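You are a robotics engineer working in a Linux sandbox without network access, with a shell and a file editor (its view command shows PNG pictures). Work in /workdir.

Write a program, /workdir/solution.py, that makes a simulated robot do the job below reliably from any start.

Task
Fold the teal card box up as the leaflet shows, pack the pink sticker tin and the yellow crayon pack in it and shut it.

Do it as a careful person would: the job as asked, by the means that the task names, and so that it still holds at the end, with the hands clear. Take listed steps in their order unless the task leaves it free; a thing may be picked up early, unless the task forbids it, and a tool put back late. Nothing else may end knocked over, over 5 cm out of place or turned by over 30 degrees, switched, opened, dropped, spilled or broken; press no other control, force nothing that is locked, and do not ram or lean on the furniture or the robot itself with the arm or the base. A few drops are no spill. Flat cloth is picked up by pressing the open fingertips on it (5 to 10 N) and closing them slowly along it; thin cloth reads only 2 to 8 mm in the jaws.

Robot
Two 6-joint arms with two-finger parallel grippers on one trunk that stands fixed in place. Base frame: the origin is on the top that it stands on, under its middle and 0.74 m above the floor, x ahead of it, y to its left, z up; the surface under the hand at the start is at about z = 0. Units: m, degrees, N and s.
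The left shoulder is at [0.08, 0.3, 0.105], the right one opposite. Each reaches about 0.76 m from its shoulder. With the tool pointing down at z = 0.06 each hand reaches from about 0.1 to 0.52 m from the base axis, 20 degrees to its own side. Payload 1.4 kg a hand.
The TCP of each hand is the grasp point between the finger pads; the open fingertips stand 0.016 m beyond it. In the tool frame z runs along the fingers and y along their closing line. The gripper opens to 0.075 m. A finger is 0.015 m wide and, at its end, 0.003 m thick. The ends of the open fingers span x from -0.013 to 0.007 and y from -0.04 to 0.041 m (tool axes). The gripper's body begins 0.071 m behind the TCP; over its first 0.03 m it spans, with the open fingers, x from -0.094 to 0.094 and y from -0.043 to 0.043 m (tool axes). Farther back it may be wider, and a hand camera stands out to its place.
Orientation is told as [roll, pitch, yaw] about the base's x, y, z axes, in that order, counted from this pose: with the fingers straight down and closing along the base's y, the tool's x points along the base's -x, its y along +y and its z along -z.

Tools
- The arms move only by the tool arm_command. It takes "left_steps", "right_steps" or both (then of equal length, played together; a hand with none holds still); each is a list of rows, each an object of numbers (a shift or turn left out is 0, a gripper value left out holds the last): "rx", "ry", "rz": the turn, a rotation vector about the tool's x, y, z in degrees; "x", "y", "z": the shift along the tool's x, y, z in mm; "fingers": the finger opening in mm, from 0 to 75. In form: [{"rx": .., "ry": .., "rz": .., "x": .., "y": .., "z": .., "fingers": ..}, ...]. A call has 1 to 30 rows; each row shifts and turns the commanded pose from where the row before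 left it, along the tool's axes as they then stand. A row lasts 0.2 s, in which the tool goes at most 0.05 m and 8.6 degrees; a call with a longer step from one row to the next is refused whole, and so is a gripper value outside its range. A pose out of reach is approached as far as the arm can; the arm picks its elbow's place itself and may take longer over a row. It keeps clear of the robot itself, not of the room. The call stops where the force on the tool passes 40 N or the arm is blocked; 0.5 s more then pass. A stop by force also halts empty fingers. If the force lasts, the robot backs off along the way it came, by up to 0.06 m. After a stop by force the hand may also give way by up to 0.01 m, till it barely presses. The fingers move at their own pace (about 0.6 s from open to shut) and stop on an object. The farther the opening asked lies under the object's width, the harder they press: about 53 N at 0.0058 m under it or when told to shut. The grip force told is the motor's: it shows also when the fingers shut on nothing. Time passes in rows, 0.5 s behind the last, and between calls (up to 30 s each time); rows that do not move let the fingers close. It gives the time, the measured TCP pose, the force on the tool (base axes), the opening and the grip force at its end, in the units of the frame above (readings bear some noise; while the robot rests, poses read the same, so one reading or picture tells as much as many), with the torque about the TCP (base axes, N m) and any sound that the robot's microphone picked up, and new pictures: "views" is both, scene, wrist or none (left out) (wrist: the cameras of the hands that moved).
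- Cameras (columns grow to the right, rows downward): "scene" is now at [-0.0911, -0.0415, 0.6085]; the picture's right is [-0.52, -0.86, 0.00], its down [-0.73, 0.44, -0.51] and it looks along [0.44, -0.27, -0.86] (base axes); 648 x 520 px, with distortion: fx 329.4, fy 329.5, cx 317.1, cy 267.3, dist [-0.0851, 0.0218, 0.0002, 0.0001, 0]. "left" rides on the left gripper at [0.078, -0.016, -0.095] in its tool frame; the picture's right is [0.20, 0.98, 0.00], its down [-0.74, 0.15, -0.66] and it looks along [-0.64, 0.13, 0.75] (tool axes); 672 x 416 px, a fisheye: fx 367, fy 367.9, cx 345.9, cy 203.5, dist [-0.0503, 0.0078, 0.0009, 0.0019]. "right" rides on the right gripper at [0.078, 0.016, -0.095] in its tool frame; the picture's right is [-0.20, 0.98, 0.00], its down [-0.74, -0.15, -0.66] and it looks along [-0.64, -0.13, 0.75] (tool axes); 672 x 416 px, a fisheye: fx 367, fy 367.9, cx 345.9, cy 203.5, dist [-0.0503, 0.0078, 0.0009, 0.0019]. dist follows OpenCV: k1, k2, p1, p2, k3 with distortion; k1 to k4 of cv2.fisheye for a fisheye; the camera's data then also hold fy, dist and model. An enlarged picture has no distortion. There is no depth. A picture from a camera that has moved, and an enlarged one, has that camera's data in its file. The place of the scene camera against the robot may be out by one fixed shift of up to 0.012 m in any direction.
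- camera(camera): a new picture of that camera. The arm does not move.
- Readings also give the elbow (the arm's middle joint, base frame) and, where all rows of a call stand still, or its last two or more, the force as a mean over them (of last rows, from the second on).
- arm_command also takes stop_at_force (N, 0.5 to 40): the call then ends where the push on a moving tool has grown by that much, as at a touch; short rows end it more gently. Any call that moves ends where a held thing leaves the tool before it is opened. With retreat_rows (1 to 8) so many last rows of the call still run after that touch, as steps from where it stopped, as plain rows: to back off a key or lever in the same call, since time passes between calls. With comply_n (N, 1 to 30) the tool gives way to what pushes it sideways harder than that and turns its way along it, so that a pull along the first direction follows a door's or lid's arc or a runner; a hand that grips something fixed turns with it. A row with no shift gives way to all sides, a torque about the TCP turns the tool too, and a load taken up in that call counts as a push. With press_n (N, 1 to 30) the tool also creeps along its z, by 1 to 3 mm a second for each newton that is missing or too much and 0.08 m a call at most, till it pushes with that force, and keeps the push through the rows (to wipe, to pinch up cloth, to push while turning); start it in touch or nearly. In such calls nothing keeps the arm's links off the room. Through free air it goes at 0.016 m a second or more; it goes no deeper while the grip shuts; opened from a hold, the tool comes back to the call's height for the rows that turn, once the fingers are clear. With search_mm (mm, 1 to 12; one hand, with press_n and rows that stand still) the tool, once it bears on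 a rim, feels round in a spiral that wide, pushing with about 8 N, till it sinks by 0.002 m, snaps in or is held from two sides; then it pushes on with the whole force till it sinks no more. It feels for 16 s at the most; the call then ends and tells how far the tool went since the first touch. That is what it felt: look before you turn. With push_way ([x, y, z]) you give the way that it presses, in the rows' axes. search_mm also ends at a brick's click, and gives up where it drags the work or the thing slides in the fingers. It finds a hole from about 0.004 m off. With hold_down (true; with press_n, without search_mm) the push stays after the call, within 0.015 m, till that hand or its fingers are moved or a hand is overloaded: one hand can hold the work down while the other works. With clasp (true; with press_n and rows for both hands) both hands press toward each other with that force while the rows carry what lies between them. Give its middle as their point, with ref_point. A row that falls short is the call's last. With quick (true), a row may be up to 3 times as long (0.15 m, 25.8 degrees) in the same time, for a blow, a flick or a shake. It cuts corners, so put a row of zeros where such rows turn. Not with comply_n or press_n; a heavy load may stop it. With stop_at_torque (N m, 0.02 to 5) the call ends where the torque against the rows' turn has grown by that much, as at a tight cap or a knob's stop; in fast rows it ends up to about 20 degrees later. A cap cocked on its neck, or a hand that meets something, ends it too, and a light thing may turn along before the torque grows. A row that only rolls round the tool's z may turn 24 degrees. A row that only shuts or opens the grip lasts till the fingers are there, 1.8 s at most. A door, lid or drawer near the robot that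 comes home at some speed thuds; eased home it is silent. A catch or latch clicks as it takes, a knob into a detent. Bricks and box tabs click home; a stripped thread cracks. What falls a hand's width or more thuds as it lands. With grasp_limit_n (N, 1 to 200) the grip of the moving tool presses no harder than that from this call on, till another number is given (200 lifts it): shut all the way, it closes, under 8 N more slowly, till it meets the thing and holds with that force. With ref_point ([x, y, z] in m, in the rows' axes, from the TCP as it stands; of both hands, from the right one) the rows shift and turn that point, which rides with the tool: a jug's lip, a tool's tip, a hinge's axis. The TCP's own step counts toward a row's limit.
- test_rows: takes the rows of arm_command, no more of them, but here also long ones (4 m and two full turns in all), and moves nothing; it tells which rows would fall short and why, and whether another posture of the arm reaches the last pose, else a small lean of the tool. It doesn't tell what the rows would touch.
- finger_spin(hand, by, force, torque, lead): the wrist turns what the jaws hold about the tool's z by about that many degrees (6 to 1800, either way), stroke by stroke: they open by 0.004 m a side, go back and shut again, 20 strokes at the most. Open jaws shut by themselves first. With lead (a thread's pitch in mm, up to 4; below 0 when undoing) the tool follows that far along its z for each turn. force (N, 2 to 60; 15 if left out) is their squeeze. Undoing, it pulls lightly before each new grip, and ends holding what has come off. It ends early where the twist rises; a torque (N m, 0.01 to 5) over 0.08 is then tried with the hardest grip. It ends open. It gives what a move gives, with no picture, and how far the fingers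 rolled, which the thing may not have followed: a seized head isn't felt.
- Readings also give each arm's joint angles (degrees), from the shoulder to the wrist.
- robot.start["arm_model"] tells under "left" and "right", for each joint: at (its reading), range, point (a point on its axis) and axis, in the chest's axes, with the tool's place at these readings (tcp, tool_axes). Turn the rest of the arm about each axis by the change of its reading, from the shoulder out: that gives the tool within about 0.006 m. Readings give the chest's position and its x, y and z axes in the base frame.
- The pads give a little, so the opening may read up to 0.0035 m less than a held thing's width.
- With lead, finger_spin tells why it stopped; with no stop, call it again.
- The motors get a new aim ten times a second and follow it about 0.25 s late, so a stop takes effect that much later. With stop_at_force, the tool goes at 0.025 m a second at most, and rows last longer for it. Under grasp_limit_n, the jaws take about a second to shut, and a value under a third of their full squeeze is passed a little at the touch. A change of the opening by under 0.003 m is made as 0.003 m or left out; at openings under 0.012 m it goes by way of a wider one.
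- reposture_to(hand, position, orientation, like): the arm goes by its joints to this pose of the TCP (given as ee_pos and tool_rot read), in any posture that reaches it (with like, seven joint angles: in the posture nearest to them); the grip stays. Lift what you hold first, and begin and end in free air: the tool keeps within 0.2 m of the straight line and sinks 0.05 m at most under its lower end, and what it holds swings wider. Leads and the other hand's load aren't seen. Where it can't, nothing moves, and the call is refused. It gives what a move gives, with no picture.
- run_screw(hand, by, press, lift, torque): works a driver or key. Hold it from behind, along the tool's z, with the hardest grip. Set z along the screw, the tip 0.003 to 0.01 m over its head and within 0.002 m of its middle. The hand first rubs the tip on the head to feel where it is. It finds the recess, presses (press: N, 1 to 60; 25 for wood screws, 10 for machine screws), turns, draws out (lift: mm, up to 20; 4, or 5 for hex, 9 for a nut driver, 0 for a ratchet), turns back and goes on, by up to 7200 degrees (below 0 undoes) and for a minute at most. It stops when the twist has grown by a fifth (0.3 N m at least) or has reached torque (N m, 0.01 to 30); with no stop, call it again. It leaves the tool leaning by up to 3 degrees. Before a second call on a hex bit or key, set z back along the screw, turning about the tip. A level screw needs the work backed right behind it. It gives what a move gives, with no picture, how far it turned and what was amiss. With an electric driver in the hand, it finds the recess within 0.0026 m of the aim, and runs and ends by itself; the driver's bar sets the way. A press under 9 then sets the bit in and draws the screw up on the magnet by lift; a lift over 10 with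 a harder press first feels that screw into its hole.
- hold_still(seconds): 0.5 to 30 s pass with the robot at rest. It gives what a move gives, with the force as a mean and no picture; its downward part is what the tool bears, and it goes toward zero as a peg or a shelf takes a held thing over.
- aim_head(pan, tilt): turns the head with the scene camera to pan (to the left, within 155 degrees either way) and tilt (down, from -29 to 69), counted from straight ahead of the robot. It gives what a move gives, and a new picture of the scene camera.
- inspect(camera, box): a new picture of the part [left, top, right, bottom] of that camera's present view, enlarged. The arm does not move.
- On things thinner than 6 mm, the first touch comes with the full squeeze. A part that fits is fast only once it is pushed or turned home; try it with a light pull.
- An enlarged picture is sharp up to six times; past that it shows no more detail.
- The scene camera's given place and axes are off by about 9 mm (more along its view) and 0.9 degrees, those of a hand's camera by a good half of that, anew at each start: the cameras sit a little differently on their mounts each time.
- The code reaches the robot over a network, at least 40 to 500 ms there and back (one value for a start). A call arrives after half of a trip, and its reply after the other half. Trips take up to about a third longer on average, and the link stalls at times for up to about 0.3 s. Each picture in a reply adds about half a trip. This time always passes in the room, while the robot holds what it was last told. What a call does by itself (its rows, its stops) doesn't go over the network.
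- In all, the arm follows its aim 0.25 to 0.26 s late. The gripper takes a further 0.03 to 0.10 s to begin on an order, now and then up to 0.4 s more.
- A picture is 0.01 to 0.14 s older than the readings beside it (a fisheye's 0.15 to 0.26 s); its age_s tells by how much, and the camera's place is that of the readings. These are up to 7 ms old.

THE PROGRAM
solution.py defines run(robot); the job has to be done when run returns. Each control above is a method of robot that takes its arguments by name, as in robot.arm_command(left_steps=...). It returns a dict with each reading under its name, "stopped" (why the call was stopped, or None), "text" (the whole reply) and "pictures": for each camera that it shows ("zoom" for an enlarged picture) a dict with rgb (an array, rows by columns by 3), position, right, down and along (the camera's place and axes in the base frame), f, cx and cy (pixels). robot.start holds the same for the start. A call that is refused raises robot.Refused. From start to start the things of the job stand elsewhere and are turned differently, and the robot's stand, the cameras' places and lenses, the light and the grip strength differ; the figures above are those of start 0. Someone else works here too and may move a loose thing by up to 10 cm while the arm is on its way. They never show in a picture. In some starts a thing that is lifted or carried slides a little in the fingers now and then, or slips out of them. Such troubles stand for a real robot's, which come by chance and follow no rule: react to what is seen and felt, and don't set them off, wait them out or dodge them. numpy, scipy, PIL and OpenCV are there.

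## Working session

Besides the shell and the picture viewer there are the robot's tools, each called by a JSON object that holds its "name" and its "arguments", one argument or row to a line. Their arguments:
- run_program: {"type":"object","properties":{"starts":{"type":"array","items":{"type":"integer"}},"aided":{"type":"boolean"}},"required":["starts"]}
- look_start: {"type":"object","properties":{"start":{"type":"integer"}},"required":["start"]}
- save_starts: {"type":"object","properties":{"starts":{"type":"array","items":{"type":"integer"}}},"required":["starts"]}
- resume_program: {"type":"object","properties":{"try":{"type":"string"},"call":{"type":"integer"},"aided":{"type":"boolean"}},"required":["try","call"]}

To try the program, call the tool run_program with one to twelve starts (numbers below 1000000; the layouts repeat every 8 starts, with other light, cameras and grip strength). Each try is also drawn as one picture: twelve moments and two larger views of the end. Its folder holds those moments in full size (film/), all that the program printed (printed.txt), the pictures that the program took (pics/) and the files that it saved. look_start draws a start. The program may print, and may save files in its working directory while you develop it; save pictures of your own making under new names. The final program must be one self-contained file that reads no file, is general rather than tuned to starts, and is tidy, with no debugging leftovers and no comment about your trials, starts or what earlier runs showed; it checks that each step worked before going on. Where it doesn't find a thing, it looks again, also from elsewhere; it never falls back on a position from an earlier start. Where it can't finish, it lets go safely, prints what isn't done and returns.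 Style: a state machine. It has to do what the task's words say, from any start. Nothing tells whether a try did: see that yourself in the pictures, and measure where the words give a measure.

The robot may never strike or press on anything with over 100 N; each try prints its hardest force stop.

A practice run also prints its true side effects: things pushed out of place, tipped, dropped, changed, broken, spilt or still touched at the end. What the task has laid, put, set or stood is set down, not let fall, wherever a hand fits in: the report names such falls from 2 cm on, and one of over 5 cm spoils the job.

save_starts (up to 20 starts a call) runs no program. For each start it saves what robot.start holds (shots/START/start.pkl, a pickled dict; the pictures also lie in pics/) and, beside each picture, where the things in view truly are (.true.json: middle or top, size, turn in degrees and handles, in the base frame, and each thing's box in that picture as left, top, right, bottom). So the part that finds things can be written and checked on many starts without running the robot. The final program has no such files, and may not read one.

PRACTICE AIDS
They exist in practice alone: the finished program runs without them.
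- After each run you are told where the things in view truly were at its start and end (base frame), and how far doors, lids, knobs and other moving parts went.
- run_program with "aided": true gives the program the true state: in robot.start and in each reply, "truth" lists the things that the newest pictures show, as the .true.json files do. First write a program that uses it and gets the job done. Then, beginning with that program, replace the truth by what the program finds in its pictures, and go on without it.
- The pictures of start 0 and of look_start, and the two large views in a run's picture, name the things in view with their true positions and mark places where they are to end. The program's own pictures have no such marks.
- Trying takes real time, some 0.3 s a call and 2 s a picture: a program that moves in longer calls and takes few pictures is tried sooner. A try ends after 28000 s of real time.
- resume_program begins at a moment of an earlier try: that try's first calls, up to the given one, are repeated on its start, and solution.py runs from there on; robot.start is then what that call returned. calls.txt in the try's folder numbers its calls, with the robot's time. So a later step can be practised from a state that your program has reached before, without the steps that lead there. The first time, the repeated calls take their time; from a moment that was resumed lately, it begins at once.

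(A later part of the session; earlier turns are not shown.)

```bash
cd /workdir; sed -n 330,606p src/e_strokes.py
```

```text
        arm.back_off(45)


class PushLid(Stroke):
    """Push the lid from behind until the back wall stands, while the other hand holds the box.

    The more the lid's own crease is bent already, the nearer to it the hand pushes.
    """

    def __init__(self, box):
        self.stages = lid_stages(box, 90 + max(38, box.folds["lid"] + 6), 35)
        along = np.interp(box.folds["lid"], [27, 50], [110, 30])
        ways = [(abs(way[0]) * 0.02 + abs(way[1] - along) * 0.05 + abs(way[3]) * 0.06 + abs(way[2] - 60) * 0.02, self.key_poses_of(*way), way)
                for way in itertools.product((-45, 0, 45), along + np.array([-14, 0, 14]), (45, 60, 75, 88), (-45, -25, -12, 0, 12, 25, 45), FLIPS)]
        super().__init__(box, ways, 0.0, family("back wall"), [Brace()], self.stages[-1].folds,
                         [only(stage, family("back wall")) for stage in self.stages[::5]])

    def key_poses_of(self, *way):
        return [self.pose(*way, i, 3) for i in range(0, 21, 5)]

    def pose(self, x, along, lean, tilt, flip, i, off=0.0):
        stage = self.stages[i]
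        lean = np.interp(stage.folds["back wall"] + stage.folds["lid"], [70, 136], [lean, 46])
        tip = carry(stage.frames()["lid"], [x, along, -CARD / 2 - 3 - off])
        return fingertip(shift(*tip) @ spin("x", -lean) @ spin("y", tilt), flip)

    def push(self, job, arm, settings, holds):
        arm.travel(job.box.place @ self.pose(*settings, 0, 22), job.room(), 0)
        self.holds[0].take(job, arm.other(), holds[0])
        job.box = job.box.changed(shift(*(arm.other().pose() - holds[0])[:2, 3]) @ job.box.place)
        arm.move([job.box.place @ self.pose(*settings, i) for i in range(21)])
        show(arm, "pushed")

    def do(self, job, arm, settings, holds):
        self.push(job, arm, settings, holds)
        arm.move([job.box.place @ self.pose(*settings, i, off) for i, off in zip(range(18, -1, -3), (0, 0, 2, 5, 10, 16, 22))])


class TuckFlap(PushLid):
    """Push the lid over until its wings have entered. The other hand takes it over and bends the flap with its lower
    finger while the first backs the box, lays its upper finger on the lid, and leads the flap in behind the front wall.
    The first hand then presses the lid home."""
    BACK, DEPTH, PRESSED = (0, 86, 44), 29.0, 90.0
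    # The lid's and the flap's angles.
    BENDING, ENTERING = ((57, 78), (59, 94), (62, 106), (65, 112)), ((66, 112), (71, 112), (75, 111), (76, 110))

    def __init__(self, box, deeper):
        self.over, self.deeper = max(54.0, box.folds["lid"] + 6), deeper
        super().__init__(box)
        self.holds[0].moves = np.array([HOME, shift(0, -45, 25)])
        self.holds += [Poke([self.on_flap(self.over, box.folds["lid flap"], 14), self.on_flap(*self.ENTERING[-1]) - 8 * UP])]

    def shape(self, lid, flap=90):
        return self.stages[-1].changed(folds={"lid": lid, "lid flap": flap}).frames()

    def on_flap(self, lid, flap, off=0.0):
        return carry(self.shape(lid, flap)["lid flap"], [0, self.DEPTH, -CARD / 2 - off])

    def astride(self, pose, lid, flap, off=0.0, closed=False):
        """The pose, so turned, and the opening that put the lower finger on the flap and the upper one over or on the lid."""
        point, closing, cover = self.on_flap(lid, flap, off), pose[:3, 1] * np.sign(pose[2, 1]), self.shape(lid)["lid"]
        gap = min(1 - (carry(inverse(cover), point)[2] + CARD / 2) / (closing @ cover[:3, 2]), Poke.gap) if closed else Poke.gap
        return shift(*point + closing * gap / 2 - carry(pose, [0, 0, TIP])) @ pose, gap

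    def key_poses_of(self, *way):
        return super().key_poses_of(*way) + [self.on_lid(way, way[1], self.over), self.backing(way), self.on_lid(way, self.PRESSED, 85)]

    def on_lid(self, way, along, angle, off=0.0):
        return fingertip(shift(*carry(self.shape(angle)["lid"], [way[0], along, -CARD / 2 - 3 - off])) @ spin("x", -46) @ spin("y", way[3]), way[4])

    def backing(self, way, behind=0.0, above=0.0):
        return fingertip(shift(*self.BACK) @ shift(0, behind, above) @ spin("x", -55) @ spin("y", np.clip(way[3], -25, 25)), way[4])

    def do(self, job, arm, way, holds):
        other, poke, flap = arm.other(), inverse(job.box.place) @ holds[1], self.box.folds["lid flap"]
        self.push(job, arm, way, holds)
        place, back = job.box.place, job.box.place[:3, 1]
        self.holds[0].leave(other)
        job.box = self.stages[-1].changed(place, {"lid": self.over})
        other.move([shift(*-45 * back) @ other.aim()])
        arm.move([place @ self.on_lid(way, way[1], self.over)], step=8)
        show(arm, "over")
        other.travel(place @ self.astride(poke, self.over, flap, 22)[0], job.room(), Poke.gap)
        other.move([place @ self.astride(poke, self.over + 2, flap + 4)[0]], step=8)
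        show(other, "taken")
        arm.move(place @ np.array([self.on_lid(way, way[1], self.over, 18), self.backing(way, 16, 40), self.backing(way, 16), self.backing(way, -8)]), step=15)
        show(arm, "backing")
        for stations in self.BENDING, self.ENTERING:
            bias = np.zeros(3)
            for lid, flap in stations:
                pose, gap = self.astride(poke, max(lid, self.over + 2), flap, closed=stations is self.ENTERING)
                given = (arm.pose() - place @ self.backing(way))[:3, 3] @ back
                goal = shift(*(given + self.deeper) * back) @ place @ pose
                other.move([shift(*bias) @ goal], gap, step=6)
                bias = np.clip(bias + (goal - other.pose())[:3, 3], -8, 8)
                show(other, "poke %d %d given %.1f" % (lid, flap, given))
        place = shift(*given * back) @ place
        arm.move(place @ np.array([self.backing(way, 16), self.backing(way, 16, 50), *(self.on_lid(way, self.PRESSED, 76, off) for off in (20, -3))]), step=15)
        show(arm, "on lid")
        other.move([shift(*6 * UP - 3 * back) @ goal] * 2 + [shift(*28 * UP - 35 * back) @ goal], gap + 14, step=10)
        show(other, "left")
        arm.move([place @ self.on_lid(way, self.PRESSED, 91, -3)], step=6)
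        show(arm, "home")
        arm.move(place @ np.array([self.on_lid(way, self.PRESSED, 91, 15), self.pose(*way, 0, 22)]), step=12)


class PressLid(Stroke):
    """Press the lid down near its front edge until it is level, and leave toward the front, where it can't spring against the hand."""

    def __init__(self, box, deeper):
        spot = carry(box.changed(HOME).frames()["lid"], [0, 132, -CARD / 2])
        level = np.array([0, -49, 60 - deeper])
        self.path = [shift(*way - level) for way in (spot + 25 * UP, spot, level, level + 22 * UP, (0, -105, 100))]
        super().__init__(box, [(cost, self.path @ pose, pose)
                               for cost, pose in holds_at([(x, level[1], abs(x) * 0.05) for x in (-30, 0, 30)], level[2])],
                         0.0, tuple(PANELS))

    def do(self, job, arm, pose, holds):
        path = list(job.box.place @ self.path @ pose)
        arm.travel(path[0], job.room(), 0)
        arm.move(path[1:3], step=6)
        show(arm, "down")
        arm.move(path[3:], step=12)


def grips_across():
    """Ways to take a flat thing across its width, in its own frame."""
    return [(abs(tilt) * 0.15, fingertip(shift(z=0.16 * abs(tilt)) @ spin("y", tilt), flip))
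            for tilt in (0, -12, 12, -24, 24, -36, 36) for flip in FLIPS]


def hover(job, arm, name, pose, gap):
    """Go to a pose over a thing, given in its frame, and make sure that it is still there; gives its place."""
    known = job.items[name]
    arm.travel(known @ pose, job.room(), gap)
    seen = find_item(job.eyes.wrist(arm), name)
    P("   item", seen and (unplanar(seen[0]), seen[1]), unplanar(known), TRUTH[name]["centre"], TRUTH[name]["yaw"])
    if seen is None or seen[1] > 6 * CLEARLY:
        raise Hitch(f"the {name} is not under the hand")
    lying = job.items[name] = max((seen[0], seen[0] @ spin("z", 180)), key=lambda place: place[:2, 0] @ known[:2, 0])
    if np.linalg.norm((lying - known)[:2, 3]) > (25 if seen[1] < CLEARLY else 16) or abs(unplanar(inverse(known) @ lying)[2]) > 15:
        raise Hitch(f"the {name} has been moved")
    return lying


def drag(arm, start, way, force):
    """Press the shut fingertips on something that lies flat, and slide it; the hand trails its command."""
    arm.move([shift(z=4) @ start])
    arm.stay(6, press_n=force)
    arm.move([shift(*(way + 11 * unit(way))) @ arm.aim()], step=8, press_n=force)
    arm.move([shift(*(25 * UP - 11 * unit(way))) @ arm.aim()], step=8)


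class Slide(Stroke):
    """Slide a thing over the table."""

    def __init__(self, box, name, lying, way):
        self.name, self.way = name, way
        stations = np.array([shift(*way * part + 14 * UP) @ lying for part in (0, 0.25, 0.5, 1)])
        super().__init__(box, [(cost, stations @ pose, pose) for cost, pose in holds_at([(0, 0, 0), (0, 12, 3), (0, -12, 3)], ITEMS[name][2])],
                         0.0, ())

    def key_poses(self, place):
        return self.poses

    def do(self, job, arm, pose, holds):
        lying = hover(job, arm, self.name, shift(z=55) @ pose, WIDE)
        arm.move([shift(z=height) @ lying @ pose for height in (55, 50, 45, 40)], 0)
        drag(arm, lying @ pose, self.way, 4)
        job.items[self.name] = shift(*self.way) @ lying


class Pack(Stroke):
    """Take a thing across its width and set it down on the box's floor."""
    GRIP = 25

    def __init__(self, box, name, lying, goals):
        self.name, self.lying = name, lying
        super().__init__(box, [(cost + extra, [shift(z=height) @ end @ grip for height in (75, 3)], (grip, end))
                               for cost, grip in grips_across() for extra, goal in goals for end in (goal, goal @ spin("z", 180))],
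                         64.0, SIDES)

    def key_poses(self, place):
        taken = np.array([[shift(z=height) @ self.lying @ grip for height in (65, 20)] for grip, _ in self.settings])
        return np.concatenate([taken, place @ self.poses], 1)

    def do(self, job, arm, settings, holds):
        grip, end = settings
        lying = self.take(job, arm, grip)
        try:
            self.bring(job, arm, shift(z=85) @ job.box.place @ end @ grip)
            job.register(arm, needed=False)
        except Hitch:
            if self.is_held(arm):
                self.bring(job, arm, shift(z=75) @ lying @ grip)
                self.set_down(job, arm, lying, grip)
            raise
        self.set_down(job, arm, job.box.place @ end, grip)

    def take(self, job, arm, grip):
        lying = hover(job, arm, self.name, shift(z=65) @ grip, WIDE)
        arm.move([shift(z=height) @ lying @ grip for height in (35, 35, 8)])
        arm.stay(5, press_n=3)
        show(arm, "down", lying)
        if (arm.pose() - lying @ grip)[2, 3] > 9:
            raise Hitch(f"the fingers are not beside the {self.name}")
        arm.play([shift(z=4) @ arm.aim()] * 7, 0, grasp_limit_n=self.GRIP)
        show(arm, "gripped", lying)
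        self.check_grip(arm)
        arm.loaded = True
        del job.items[self.name]
        arm.rise(70)
        return lying

    def bring(self, job, arm, pose):
        """Carry the thing to the pose, with as wide a margin for it as there is."""
        self.check_grip(arm)
        for margin in (25, 15, 5):
            with contextlib.suppress(NoWay):
                arm.travel(pose, Room([(frame, half + margin) for frame, half in job.room().blocks], job.rig.offsets))
                return self.check_grip(arm)
        raise NoWay(f"no clear way for the {self.name}")

    def set_down(self, job, arm, place, grip):
        arm.move([shift(z=height) @ place @ grip for height in (75, 75, 14)])
        arm.stay(7, press_n=3)
        show(arm, "set")
        arm.play([shift(z=2) @ arm.aim()] * 2, ITEMS[self.name][1] + 11, grasp_limit_n=200)
        job.items[self.name], arm.loaded = place, False
        arm.rise(80)

    def is_held(self, arm):
        return abs(arm.gap() - ITEMS[self.name][1]) < 8

    def check_grip(self, arm):
        if not self.is_held(arm):
            raise Hitch(f"the {self.name} is not in the hand")


def glide(start, goal, count):
    """Places of the box on the way from start to goal, both included."""
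    x, y, _ = unplanar(start)
    change = np.r_[goal[:2, 3] - start[:2, 3], unplanar(inverse(start) @ goal)[2]]
    return [planar(*(np.r_[x, y, unplanar(start)[2]] + part * change)) for part in np.linspace(0, 1, count)]


class Drag(Stroke):
    """Slide the flat card with fingertips pressed on its base."""

    def __init__(self, box, goal):
        self.goal = goal
        moves = inverse(box.place) @ np.array(glide(box.place, goal, 3))
        super().__init__(box, [(cost, moves @ pose, pose) for cost, pose in holds_at([(0, 0, 0), (0, 55, 0), (55, 0, 1), (55, 55, 1), (0, -50, 1)])],
                         0.0, ())

    def do(self, job, arm, pose, holds):
        start = job.box.place @ pose
        arm.travel(shift(z=30) @ start, job.room(), 0)
        drag(arm, start, (self.goal - job.box.place)[:3, 3], 6)


class Carry(Stroke):
    """Slide and turn the box, held by a wall that stands."""

    def __init__(self, box, goal, walls):
        self.goal = goal
        moves = inverse(box.place) @ np.array(glide(box.place, goal, 5))
        super().__init__(box, [(cost, [shift(z=35) @ grip, *(moves @ grip), shift(z=35) @ moves[-1] @ grip], grip)
                               for cost, grip in grips_on(box, walls)], 36.0, tuple(PANELS),
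                         swept=[only(box.changed(HOME), family("back wall"))] * 2)

    def do(self, job, arm, grip, holds):
        grip_wall(job, arm, job.box.place @ grip, self.gap)
        arm.move([shift(z=1.5) @ place @ grip for place in glide(job.box.place, self.goal, 7)], step=12, turn=4)
        arm.move([shift(*(arm.aim() - arm.pose())[:2, 3]) @ arm.aim()])
        arm.stay(2, self.gap, grasp_limit_n=200)
        arm.back_off(45)
```

```bash
cd /workdir; cat src/b_rig.py src/d_plan.py; cat dev/truth.py
```

```text
# ---------------------------------------------------------------- driving the arms

class Hitch(Exception):
    """A step did not go as planned."""


class NoWay(Hitch):
    """An arm can't get where it should."""


class Stuck(Exception):
    """The job can't be finished."""


ROW_KEYS = ("rx", "ry", "rz", "x", "y", "z")


class Arm:
    """One arm. Poses are true ones: the offsets found for its joints stand between them and the readings."""

    def __init__(self, rig, hand):
        self.rig, self.hand = rig, hand
        self.offsets = rig.offsets[hand]
        self.command = self.reading()
        self.command_known, self.engaged, self.loaded = False, False, False

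    def other(self):
        return self.rig.arms[OTHER[self.hand]]

    def reading(self):
        reply = self.rig.reply
        pose = shift(*np.array(reply[self.hand + "_ee_pos"]) * 1000)
        pose[:3, :3] = Rotation.from_euler("xyz", reply[self.hand + "_tool_rot"], degrees=True).as_matrix() @ DOWN[:3, :3]
        return pose

    def joints(self):
        return joints_for(self.hand, self.reading()) + self.offsets

    def pose(self):
        return pose_at(self.hand, self.joints())

    def aim(self):
        return pose_at(self.hand, joints_for(self.hand, self.command) + self.offsets)

    def gap(self):
        return self.rig.reply[self.hand + "_finger_gap"] * 1000

    def cover(self, room):
        return room.covers(self.hand, self.joints(), self.gap())[0]

    def force(self):
        return np.array(self.rig.reply[self.hand + "_ft_force"])

    def torque(self):
        return np.array(self.rig.reply[self.hand + "_ft_torque"])

    def play(self, poses, gaps=None, push=-UP, **options):
        """Go through the poses, a row for each. Card that slides out from between the fingers is no reason to stop."""
        gaps, self.engaged = [gaps] * len(poses) if np.ndim(gaps) == 0 else gaps, True
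        joints = joints_for(self.hand, np.array(poses)) - self.offsets
        if joint_room(joints).min() < -25:
            raise Hitch(f"the {self.hand} arm can't reach that far")
        ahead = list(zip(pose_at(self.hand, np.array([within_range(self.hand, row) for row in joints])), gaps))
        while ahead:
            steps, last = [], self.command
            for pose, gap in ahead:
                steps += [(step, gap) for step in between(last, pose, 48, 8.4)]
                last = pose
            rows = [dict(zip(ROW_KEYS, map(float, untwist(inverse(start) @ step))))
                    | ({} if gap is None else {"fingers": float(np.clip(gap, 0, WIDE))})
                    for start, (step, gap) in zip([self.command] + [step for step, _ in steps], steps[:30])]
            if "press_n" in options:
                options["push_way"] = [float(v) for v in push @ self.command[:3, :3]]
            reply = self.rig.ask("arm_command", **{self.hand + "_steps": rows}, **options)
            trouble = reply["stopped"] or next((value for key, value in reply.items() if "out of reach" in key), None)
            if trouble:
                self.command, self.command_known = self.reading(), False
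                slid = re.search(r"row (\d+).*left the tool", trouble)
                if not slid:
                    self.rig.barred += [(self.hand, self.joints())] * ("force" not in trouble)
                    raise Hitch(f"{self.hand} arm: {trouble}")
                P(trouble)
                ahead = steps[int(slid[1]):]
                continue
            self.command, ahead = steps[len(rows) - 1][0].copy(), steps[len(rows):]
            if "press_n" in options:
                self.command[:3, 3] += push * ((self.reading() - self.command)[:3, 3] @ push)
                self.command_known = False
        return self.rig.reply

    def move(self, poses, gap=None, step=20.0, turn=5.0, **options):
        """Go through the poses along straight lines."""
        starts = [self.aim(), *poses]
        self.play([pose for a, b in zip(starts, poses) for pose in between(a, b, step, turn)], gap, **options)

    def stay(self, rows, gap=None, **options):
        return self.play([self.aim()] * rows, gap, **options)

    def rise(self, height, step=12.0):
        self.move([shift(z=height) @ self.aim()], step=step)

    def back_off(self, distance):
        """Draw the fingers out along themselves."""
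        self.move([self.aim() @ shift(z=-distance)], step=15)

    def resync(self):
        """Pressing moves the commanded pose by an untold amount; in free air, set it anew."""
        if self.command_known:
            return
        pose = self.reading()
        turn = Rotation.from_matrix(pose[:3, :3] @ DOWN[:3, :3]).as_euler("xyz", degrees=True)
        try:
            self.rig.ask("reposture_to", hand=self.hand, position=[float(v) for v in pose[:3, 3] / 1000],
                         orientation=[float(v) for v in turn], like=self.rig.reply[self.hand + "_joint angles"])
            self.command, self.command_known = pose, True
        except Hitch as hitch:
            P(hitch)
            self.command[2, 3] = pose[2, 3]

    def travel(self, goal, room, gap=None, wary=()):
        """Go to a pose or to joint angles by a way that is clear, if possible also of the blocks that it is wary of."""
        self.resync()
        goal = joints_for(self.hand, goal) if goal.ndim == 2 else goal
        goal = within_range(self.hand, goal - self.offsets) + self.offsets
        start = joints_for(self.hand, self.aim())
        if np.abs(goal - start).max() < 1.5 and gap is None:
            return
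        cover, width = self.other().cover(room), max(self.gap(), gap or 0)
        wary = [block for block, clear in zip(wary, Room(list(wary), room.offsets).clearances(self.hand, start[None], width)[0]) if clear > 0]
        ways = (find_way(room.including(blocks, cover), self.hand, start, goal, width, want) for blocks, want in ((wary, 14), ([], 9), ([], 3)))
        if room.including([], cover).clearance(self.hand, goal[None], width)[0] < -12 or not (way := next(filter(None, ways), None)):
            if gap is not None and gap < self.gap() - 10:
                self.stay(3, gap)
                return self.travel(pose_at(self.hand, goal), room, None, wary)
            P("   no way", self.hand, room.including([], cover).clearances(self.hand, np.array([start, goal]), width).min(0))
            self.rig.barred.append((self.hand, goal))
            raise NoWay(f"no clear way for the {self.hand} arm")
        self.play(pose_at(self.hand, np.vstack([joint_line(a, b, 5.0)[1:] for a, b in zip(way, way[1:])])), gap)
        self.engaged = False


class Rig:
    """The robot, its newest readings and its two arms."""

    def __init__(self, robot):
        self.robot, self.reply, self.clicks, self.barred = robot, robot.start, 0, []
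        self.offsets = {hand: np.zeros(6) for hand in HANDS}
        self.arms = {hand: Arm(self, hand) for hand in HANDS}

    def ask(self, control, **arguments):
        try:
            reply = getattr(self.robot, control)(**arguments)
        except self.robot.Refused as refusal:
            raise Hitch(f"{control} refused: {refusal}") from refusal
        if "left_ee_pos" in reply:
            self.reply = reply
        self.clicks += str(reply.get("heard")).count("click")
        return reply


# ---------------------------------------------------------------- choosing how to do a stroke

GOOD_ENOUGH, WORKABLE = 6.0, -12.0
FLIPS = (1, -1)
BEHIND_TIPS = [i for i in range(HAND_COUNT) if i >= FINGER_COUNT or i % len(FINGER_BALLS) > 1]
PARKINGS = np.array([[turn, *fold, 0, 0] for turn in range(-40, 91, 10) for fold in ((-10, 95, 80), (-35, 112, 82))], float)
ASIDE = 18


def parkings(hand):
    """Folded postures, turned from the middle to the arm's own side."""
    return PARKINGS * [1 if hand == "left" else -1, 1, 1, 1, 1, 1]


def idle_cover(room, hand):
    """The other arm, parked out of this one's way."""
    return room.covers(OTHER[hand], parkings(OTHER[hand])[ASIDE], 0)[0]


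def worth(clearance):
    return np.interp(clearance, [-100, 0, 6, 20], [-500, -40, 8, 20])


def holds_at(spots, height=CARD, yaws=range(0, 360, 30)):
    """Ways to press shut fingertips on the spots (x, y, cost)."""
    slants = ((14, 0, 0), (0, 0, 1.5), (27, 0, 2.5), (14, 16, 2), (14, -16, 2))
    return [(cost + extra, fingertip(shift(x, y, height) @ spin("z", yaw) @ spin("x", lean) @ spin("y", -tilt), 1))
            for x, y, cost in spots for yaw in yaws for tilt, lean, extra in slants]


def grips_on(box, walls, places=(-40, 0, 40)):
    """Ways to take one of these standing walls between the pads, from above."""
    frames = box.changed(HOME).frames()
    return [(abs(x) * 0.04 + abs(tilt) * 0.15, fingertip(frames[wall] @ shift(x, 32, 0) @ spin("x", -90) @ spin("y", tilt), flip))
            for wall in walls for x in places for tilt in (-25, -12, 0, 12, 25) for flip in FLIPS]


class Hold:
    """A way for the second hand to help. gap: its opening; touched: panels it may meet; span: which of the
    working hand's key poses it is there for; moves: shifts of its pose that it goes through."""
    gap, touched, span, moves = 0.0, (), slice(None), np.array([HOME])

    def __init__(self, options):
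        self.costs, self.poses = map(np.array, zip(*options))

    def weed(self, blocks, working):
        """Drop the options that are in the way of the box, and put those first that leave the working hand room."""
        holding = hand_balls(self.poses, self.gap, 0)
        clear = (Room(blocks, None).distance(holding) - BALL_RADII[:HAND_COUNT]).min(1)
        apart = np.linalg.norm(holding[:, FINGER_COUNT:, None] - working, axis=-1).min((1, 2))
        order = np.argsort(self.costs - worth(clear) - 0.1 * np.minimum(apart, 130))
        kept = order[clear[order] > min(0, clear.max() - 3)]
        self.costs, self.poses = self.costs[kept], self.poses[kept]


class Press(Hold):
    """Hold the box with shut fingertips pressed on its flat parts."""

    def __init__(self, spots, force=18):
        super().__init__(holds_at(spots))
        self.force = force

    def take(self, job, arm, pose):
        arm.travel(shift(z=30) @ pose, job.room(), 0)
        if not self.touched:
            job.register(arm, needed=False)
        arm.move([shift(z=25) @ pose, shift(z=5) @ pose])
        arm.stay(7, press_n=self.force, hold_down=True)
        show(arm, "hold")
        if (arm.pose() - pose)[2, 3] < -11:
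            raise Hitch("the holding hand has missed the box")

    def leave(self, arm):
        arm.rise(25, step=8)


class Clamp(Hold):
    """Hold the box by a side wall, upright, so that the front wall comes to a stop against it."""
    gap, touched = 30.0, ("right side", "left side")

    def __init__(self, box):
        super().__init__(grips_on(box.changed(folds=dict.fromkeys(self.touched, 92)), self.touched, (-45, -20, 0, 20, 45)))

    def take(self, job, arm, pose):
        arm.travel(pose @ shift(z=-45), job.room(), 40)
        job.register(arm)
        arm.move([pose @ shift(z=-40), shift(z=2) @ pose])
        arm.stay(3, 0, grasp_limit_n=200)
        if arm.gap() > 8:
            raise Hitch("the side is not between the pads")
        arm.stay(5, press_n=12, hold_down=True)
        show(arm, "hold")

    def leave(self, arm):
        arm.stay(2, self.gap)
        arm.back_off(50)


class Seat(Hold):
    """Press on the top of the double front wall, which drives its tabs into their slots."""
    touched, span = ("front wall", "wall top", "inner wall"), slice(-1, None)

    def __init__(self):
        super().__init__(holds_at([(x, -76, abs(x) * 0.01) for x in (-75, -50, 50, 75)], 83, (60, 90, 120, 240, 270, 300)))

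    def take(self, job, arm, pose):
        arm.travel(pose, job.around.including(job.hoped.blocks()), 0)
        arm.move([shift(z=-15) @ pose])

    @staticmethod
    def push(arm, force):
        arm.stay(11, press_n=force, hold_down=True)
        show(arm, "pressed")

    def leave(self, arm):
        arm.rise(30, step=8)


class Brace(Press):
    """Hold the box by pressing on the top of its front wall, leaning out of the lid's way."""
    touched, span, force = Seat.touched, slice(5), 12

    def __init__(self):
        Hold.__init__(self, [(abs(x) * 0.04 + abs(tilt) * 0.1 + lean * 0.1 + abs(turn) * 0.05,
                              fingertip(shift(x, -79, 62) @ spin("x", lean) @ spin("y", tilt) @ spin("z", turn), flip))
                             for x in (-40, 0, 40) for lean in (10, 16, 22) for tilt in (-14, 0, 14) for turn in (-45, -22, 0, 22, 45)
                             for flip in FLIPS])


class Poke(Hold):
    """Reach for the box's front with one finger over the other; the lower one goes through these points."""
    gap, touched, span = 50.0, tuple(PANELS), slice(5, None)

    def __init__(self, points):
        super().__init__([(abs(lean - 50) * 0.1 + abs(aside) * 0.08 + abs(roll) * 0.08,
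                           fingertip(shift(*points[0]) @ spin("z", aside) @ spin("x", lean) @ spin("z", roll), flip, self.gap / 2))
                          for lean in (36, 47, 58, 69) for aside in (-36, -18, 0, 18, 36) for roll in (-30, 0, 30) for flip in FLIPS
                          if aside * roll <= 0])
        self.moves = np.array([shift(*point - points[0]) for point in points])

    def leave(self, arm):
        arm.back_off(30)


class Stroke:
    """Work on the box by one hand, while the other may help. Poses are in the box's frame.

    ways: (cost, key poses, settings); gap: the fingers' opening; touched: panels that the working hand may meet;
    holds: what the other hand does, in turn; folds: the creases' angles at the stroke's far end; swept: for each
    key pose, the moving panels that only the fingertips may meet.
    """
    name = "lid"

    def __init__(self, box, ways, gap, touched, holds=(), folds=None, swept=()):
        self.box, self.gap, self.touched, self.holds, self.folds = box, gap, touched, holds, folds
        self.swept = [Room(blocks, None) for blocks in swept]
        clear = self.clear_of_swept(hand_balls(np.array([way[1] for way in ways]), gap, 0), BEHIND_TIPS)
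        ways = sorted(((cost + max(6 - room, 0), *way) for (cost, *way), room in zip(ways, clear) if room > -4), key=lambda way: way[0])
        self.costs, self.poses = np.array([way[0] for way in ways]), np.array([way[1] for way in ways])
        self.settings = [way[2] for way in ways]
        for hold in holds:
            working = hand_balls(self.poses[:2], gap, 0)[:, :, FINGER_COUNT:-3].mean(0).reshape(-1, 3)
            hold.weed(self.in_the_way(hold, box.changed(HOME)), working)

    def vary(self, failures):
        """Shuffle the preferences, so that a stroke that has failed is done in another way."""
        for choice in (self, *self.holds):
            choice.costs = choice.costs + CHANCE.uniform(0, 4 * min(failures, 3), len(choice.costs))

    def clear_of_swept(self, centres, chosen):
        """Least distance of the chosen balls from the moving panels; centres: by way, key pose and ball."""
        return np.min([np.full(len(centres), np.inf)] + [(room.distance(centres[:, i, chosen]) - BALL_RADII[chosen]).min(1)
                                                         for i, room in enumerate(self.swept)], 0)

    def in_the_way(self, hold, box):
        return (box.blocks(hold.touched) + box.changed(folds=self.folds).blocks(set(PANELS) - set(self.touched) | set(hold.touched))
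                + [(box.place @ frame, half) for room in self.swept[hold.span] for frame, half in room.blocks])

    def key_poses(self, place):
        return place @ self.poses

    @staticmethod
    def ranked(room, hand, poses, costs, gap, most):
        """Clearances, costs, indices and joint angles of the reachable ones among the pose lists, the best first."""
        joints = joints_for(hand, poses)
        chosen = np.flatnonzero(room.joint_room(hand, joints).min(1) > 0.5)[:most]
        if not len(chosen):
            return [], [], [], []
        clear = room.clearance(hand, joints[chosen].reshape(-1, 6), gap, True).reshape(len(chosen), -1).min(1)
        costs = costs[chosen] + room.reluctance(hand, joints[chosen])
        order = np.argsort(costs - worth(clear))
        return clear[order], costs[order], chosen[order], joints[chosen[order]]

    def best(self, place, around, least=-np.inf):
        """(score, working hand, its way's index, the other hand's poses) with the box at that place; no hand if none beats least."""
        box, best = self.box.changed(place), (least, None, None, None)
        for hand in HANDS:
            idle = None if self.holds else idle_cover(around, hand)
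            helps, room = None, around.including(box.blocks(self.touched), idle)
            for clear, cost, index, joints in list(zip(*self.ranked(room, hand, self.key_poses(place), self.costs, self.gap, 100)))[:24]:
                poses = []
                if worth(clear) - cost <= best[0]:
                    break
                if helps is None:
                    helps = [self.helps(hold, OTHER[hand], box, around) for hold in self.holds]
                if None in helps:
                    break
                working = room.covers(hand, joints, self.gap).astype(np.float32)
                clear = min(clear, self.clear_of_swept(carry(inverse(place), working[None, :, 0]), IS_LINK)[0])
                for hold, (clears, costs, chosen, covers) in zip(self.holds, helps):
                    clears, costs = np.minimum(clears, clear), cost + costs
                    for cover in working[hold.span][::-1]:
                        hopeful = worth(clears) - costs > best[0]
                        if hopeful.any():
                            clears[hopeful] = np.minimum(clears[hopeful], arms_apart(covers[hopeful], cover))
                    pick = (worth(clears) - costs).argmax()
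                    clear, cost, poses = clears[pick], costs[pick], poses + [place @ hold.poses[chosen[pick]]]
                if worth(clear) - cost > best[0]:
                    best = (worth(clear) - cost, hand, index, poses)
        return best

    def helps(self, hold, hand, box, around):
        """Clearances, costs, indices and covers of the hold's options that this hand can reach, or None."""
        room = around.including(self.in_the_way(hold, box))
        clear, costs, chosen, joints = self.ranked(room, hand, box.place @ hold.moves @ hold.poses[:, None], hold.costs, hold.gap, 130)
        return (clear, costs, chosen, room.covers(hand, joints[:, 0], hold.gap).astype(np.float32)) if len(chosen) else None

np.set_printoptions(precision=1,suppress=True,linewidth=170)
import pickle, time, traceback
OFF={'left':np.array([1.52,0.82,0.05,2.93,0.81,1.5]),'right':np.array([0.27,0.7,-0.1,0.26,-1.92,-1.97])}
TXT=open('out.txt','w'); T0=time.time(); LIMIT=[62]
def P(*a): print(*a,file=TXT,flush=True)
GAUGE=[np.eye(4)]; TRUTH={}; LAST={}; SNAPS=[]; LOOKS=[]
FRESH=set()
def note(r):
    if r.get('pictures'): FRESH.clear(); FRESH.update(t['name'] for t in r.get('truth') or [])
    for t in r.get('truth') or []: TRUTH[t['name']]=t
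    for k,v in r.items():
        if 'sound' in k or 'hear' in k or 'micro' in k: P('SOUND',k,v)
_ask=Rig.ask
def ask(s,c,**k):
    r=_ask(s,c,**k); note(r)
    if r.get('stopped') and 'left the tool' not in r['stopped'] or any('out of reach' in k for k in r):
        P('STOPPED call',s.calls+1,[r[a] for h in HANDS if h+'_steps' in k or 'other arm' in str(r.get('text')) for a in (h+'_joint angles',h+'_ft_force')],[f.name+':%d'%f.lineno for f in traceback.extract_stack() if f.filename.endswith('solution.py') and f.name not in('play','move','ask','ask2','stay')][-2:])
    if r.get('pictures'):
        pics={c:p|dict(rgb=cv2.imencode('.png',p['rgb'],[cv2.IMWRITE_PNG_COMPRESSION,1])[1]) for c,p in r['pictures'].items()}
        with open('snaps2.pkl','ab') as f: pickle.dump((pics,{a:v for a,v in s.reply.items() if a not in('pictures','truth','text','arm_model')}|dict(call=s.calls+1),dict(TRUTH)),f)
    if time.time()-T0>LIMIT[0]*60: LIMIT[0]=1e9; raise Stuck('dev time limit')
    return r
Rig.ask=ask
def true_box():
    t=TRUTH['teal card box']; x,y=np.array(t['centre'][:2])*1000; yaw=t['yaw']
    for n in('lid','back wall'):
        u=TRUTH.get('teal card box '+n)
        if u and 'axis' in u and abs(TRUTH.get('teal card box back wall',{}).get('now',0))<3:
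            d=np.array(u['centre'][:2])*1000-[x,y]; y2=math.degrees(math.atan2(-d[0],d[1]))
            if abs(y2-yaw)<0.8: yaw=y2; break
    return Box(planar(x,y,yaw),{n:TRUTH['teal card box '+n]['now'] for n in PANELS if 'teal card box '+n in TRUTH})
def true_things():
    t=TRUTH.get('card box leaflet',dict(centre=[0.515,-0.027,0.133],yaw=-98)); L=planar(t['centre'][0]*1000,t['centre'][1]*1000,t['yaw'])
    out=[(L@shift(0,-96,0)@spin('x',-22)@shift(0,60,143),np.array([210,60,143.]))]
    for n in('pink sticker tin','yellow crayon pack'):
        if n in TRUTH:
            t=TRUTH[n]; out.append((shift(*np.array(t['centre'])*1000)@spin('z',t['yaw']),np.array(t['size'])*500))
    return out
def show(arm,tag='',frame=None):
    if 'teal card box' not in TRUTH or QUIET[0]: return
    h=arm.hand; r=arm.rig.reply; b=TRUTH['teal card box']; F=inverse(GAUGE[0]@true_box().place if frame is None else frame); N=arm.pose(); A=arm.aim()
    P('  ',tag,h[0],'tip',carry(F@N,[0,0,TIP]),'lag',F[:3,:3]@(carry(N,[0,0,TIP])-carry(A,[0,0,TIP])),'F',F[:3,:3]@r[h+'_ft_force'],'gap %.1f'%arm.gap(),'box',*[int(1000*c) for c in b['centre'][:2]],'%.0f'%b['yaw'],b['tilt'],
        ' '.join('%s=%.0f'%(''.join(w[0] for w in n[14:].split()),t['now']) for n,t in TRUTH.items() if 'now' in t and abs(t['now'])>1.5 and (tag=='SET' or abs(t['now']-LAST.get(n,0))>1.5)))
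    if tag=='SET': LAST.update({n:t['now'] for n,t in TRUTH.items() if 'now' in t})
def zoom(rig,pt,w=70):
    c=rig.ask('camera',camera='scene')['pictures']['scene']; d=np.array(pt)/1000-c['position']
    a,e=(d@c['right'])/(d@c['along']),(d@c['down'])/(d@c['along']); k=c['dist']; r2=a*a+e*e; q=1+k[0]*r2+k[1]*r2*r2
    u=np.clip(c['cx']+c['f']*a*q,w,648-w); v=np.clip(c['cy']+c['f']*e*q,w*.8,520-w*.8)
    rig.ask('inspect',camera='scene',box=[int(u-w),int(v-w*.8),int(u+w),int(v+w*.8)])
def compare(box,tag=''):
    if 'teal card box' not in TRUTH: return
    t=true_box(); GAUGE[0]=box.place@inverse(t.place); ab=lambda n:''.join(w[0] for w in n.split())
    P('  ',tag,'at',unplanar(t.place).round(0),'err',unplanar(box.place)-unplanar(t.place),' '.join('%s%+.0f'%(ab(n),box.folds[n]-t.folds[n]) for n in CREASES if 'teal card box '+n in FRESH and abs(box.folds[n]-t.folds[n])>2.5),'|',
      ' '.join('%s=%.0f'%(ab(n),t.folds[n]) for n in CREASES if abs(t.folds[n]-LAST.get('teal card box '+n,0))>2.5),'| STATE',CALLS[0],'%dm'%((time.time()-T0)/60))
    LAST.update({n:t['now'] for n,t in TRUTH.items() if 'now' in t})
_ask2=Rig.ask
def ask2(s,c,**k):
    r=_ask2(s,c,**k); s.calls+=1; CALLS[0]=s.calls; return r
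Rig.ask=ask2; Rig.calls=0
STATE=None; CALLS=[0]; QUIET=[0]
def state(b,tag=''):
    d=dict(head=b.eyes.head_error,mounts=b.eyes.mounts,offsets=b.eyes.offsets,box=(b.box.place,b.box.folds),leaflet=b.leaflet,table=b.table,items=b.items,packed=b.packed,loose=b.loose,calls=b.rig.calls)
    pickle.dump(d,open('state_%d.pkl'%b.rig.calls,'wb'))
    t=TRUTH.get('card box leaflet')
    if t:
        now=np.r_[np.array(t['centre'][:2])*1000,t['yaw']]
        if np.abs(now-LAST.setdefault('leaflet',now)).max()>1.5: P('LEAFLET MOVED',now-LAST['leaflet']); LAST['leaflet']=now
_look=Bench.look
def look(b,*a,**k): _look(b,*a,**k); state(b)
Bench.look=look
_gr=Job.get_ready
def get_ready(b):
    r=_gr(b); P(*b.eyes.debug); t=TRUTH.get('card box leaflet'); P('leaflet',unplanar(b.leaflet),t and (t['centre'],t['yaw']),'table',unplanar(b.table))
    compare(b.box,'ready'); state(b); return r
Job.get_ready=get_ready
def begin(robot):
    rig=Rig(robot); b=Job(rig); note(robot.start)
    if STATE:
        import base64; d=pickle.loads(base64.b64decode(STATE)); e=b.eyes; e.head_error,e.mounts,e.offsets=d['head'],d['mounts'],d['offsets']; e.forget()
        b.box=Box(*d['box']); b.leaflet,b.table,b.items=d['leaflet'],d['table'] if 'table' in d else planar(310,-60,1),d['items']; e.leaflet=b.leaflet; b.loose=d.get('loose',CREASES); b.packed=d.get('packed',{}); rig.calls=d.get('calls',100); e.scene(); compare(b.box)
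    return b
def run(robot):
    try: main(begin(robot))
    except Exception: P(traceback.format_exc())
    P('END cpu %.0f s'%time.process_time())
    pickle.dump([(c,[(g.place,g.folds) for g in gs],m,l,p) for c,gs,m,l,p in LOOKS],open('looks.pkl','wb'))
SLOW=[0,None]
_play=Arm.play
def play(s,poses,gaps=None,**k):
    n=SLOW[0]
    if not n or len(poses)<=n or 'press_n' in k or SLOW[1]: return _play(s,poses,gaps,**k)
    for i in range(0,len(poses),n):
        _play(s,poses[i:i+n],gaps if np.ndim(gaps)==0 else gaps[i:i+n],**k); show(s,'  .%d'%i)
Arm.play=play
_travel=Arm.travel
def travel(s,*a,**k):
    SLOW[1]='travel'
    try: _travel(s,*a,**k)
    finally: SLOW[1]=None
Arm.travel=travel
def fine(b,tag):
    r=b.rig.reply
    P(tag,' '.join('%s=%.1f'%(''.join(w[0] for w in n[14:].split()),t['now']) for n,t in TRUTH.items() if 'now' in t and abs(t['now'])>1.5),'FL',r['left_ft_force'],'FR',r['right_ft_force'],'gap %.1f %.1f'%(r['left_finger_gap']*1e3,r['right_finger_gap']*1e3),[l for l in r['text'].split('\n') if 'ound' in l or 'click' in l])
```

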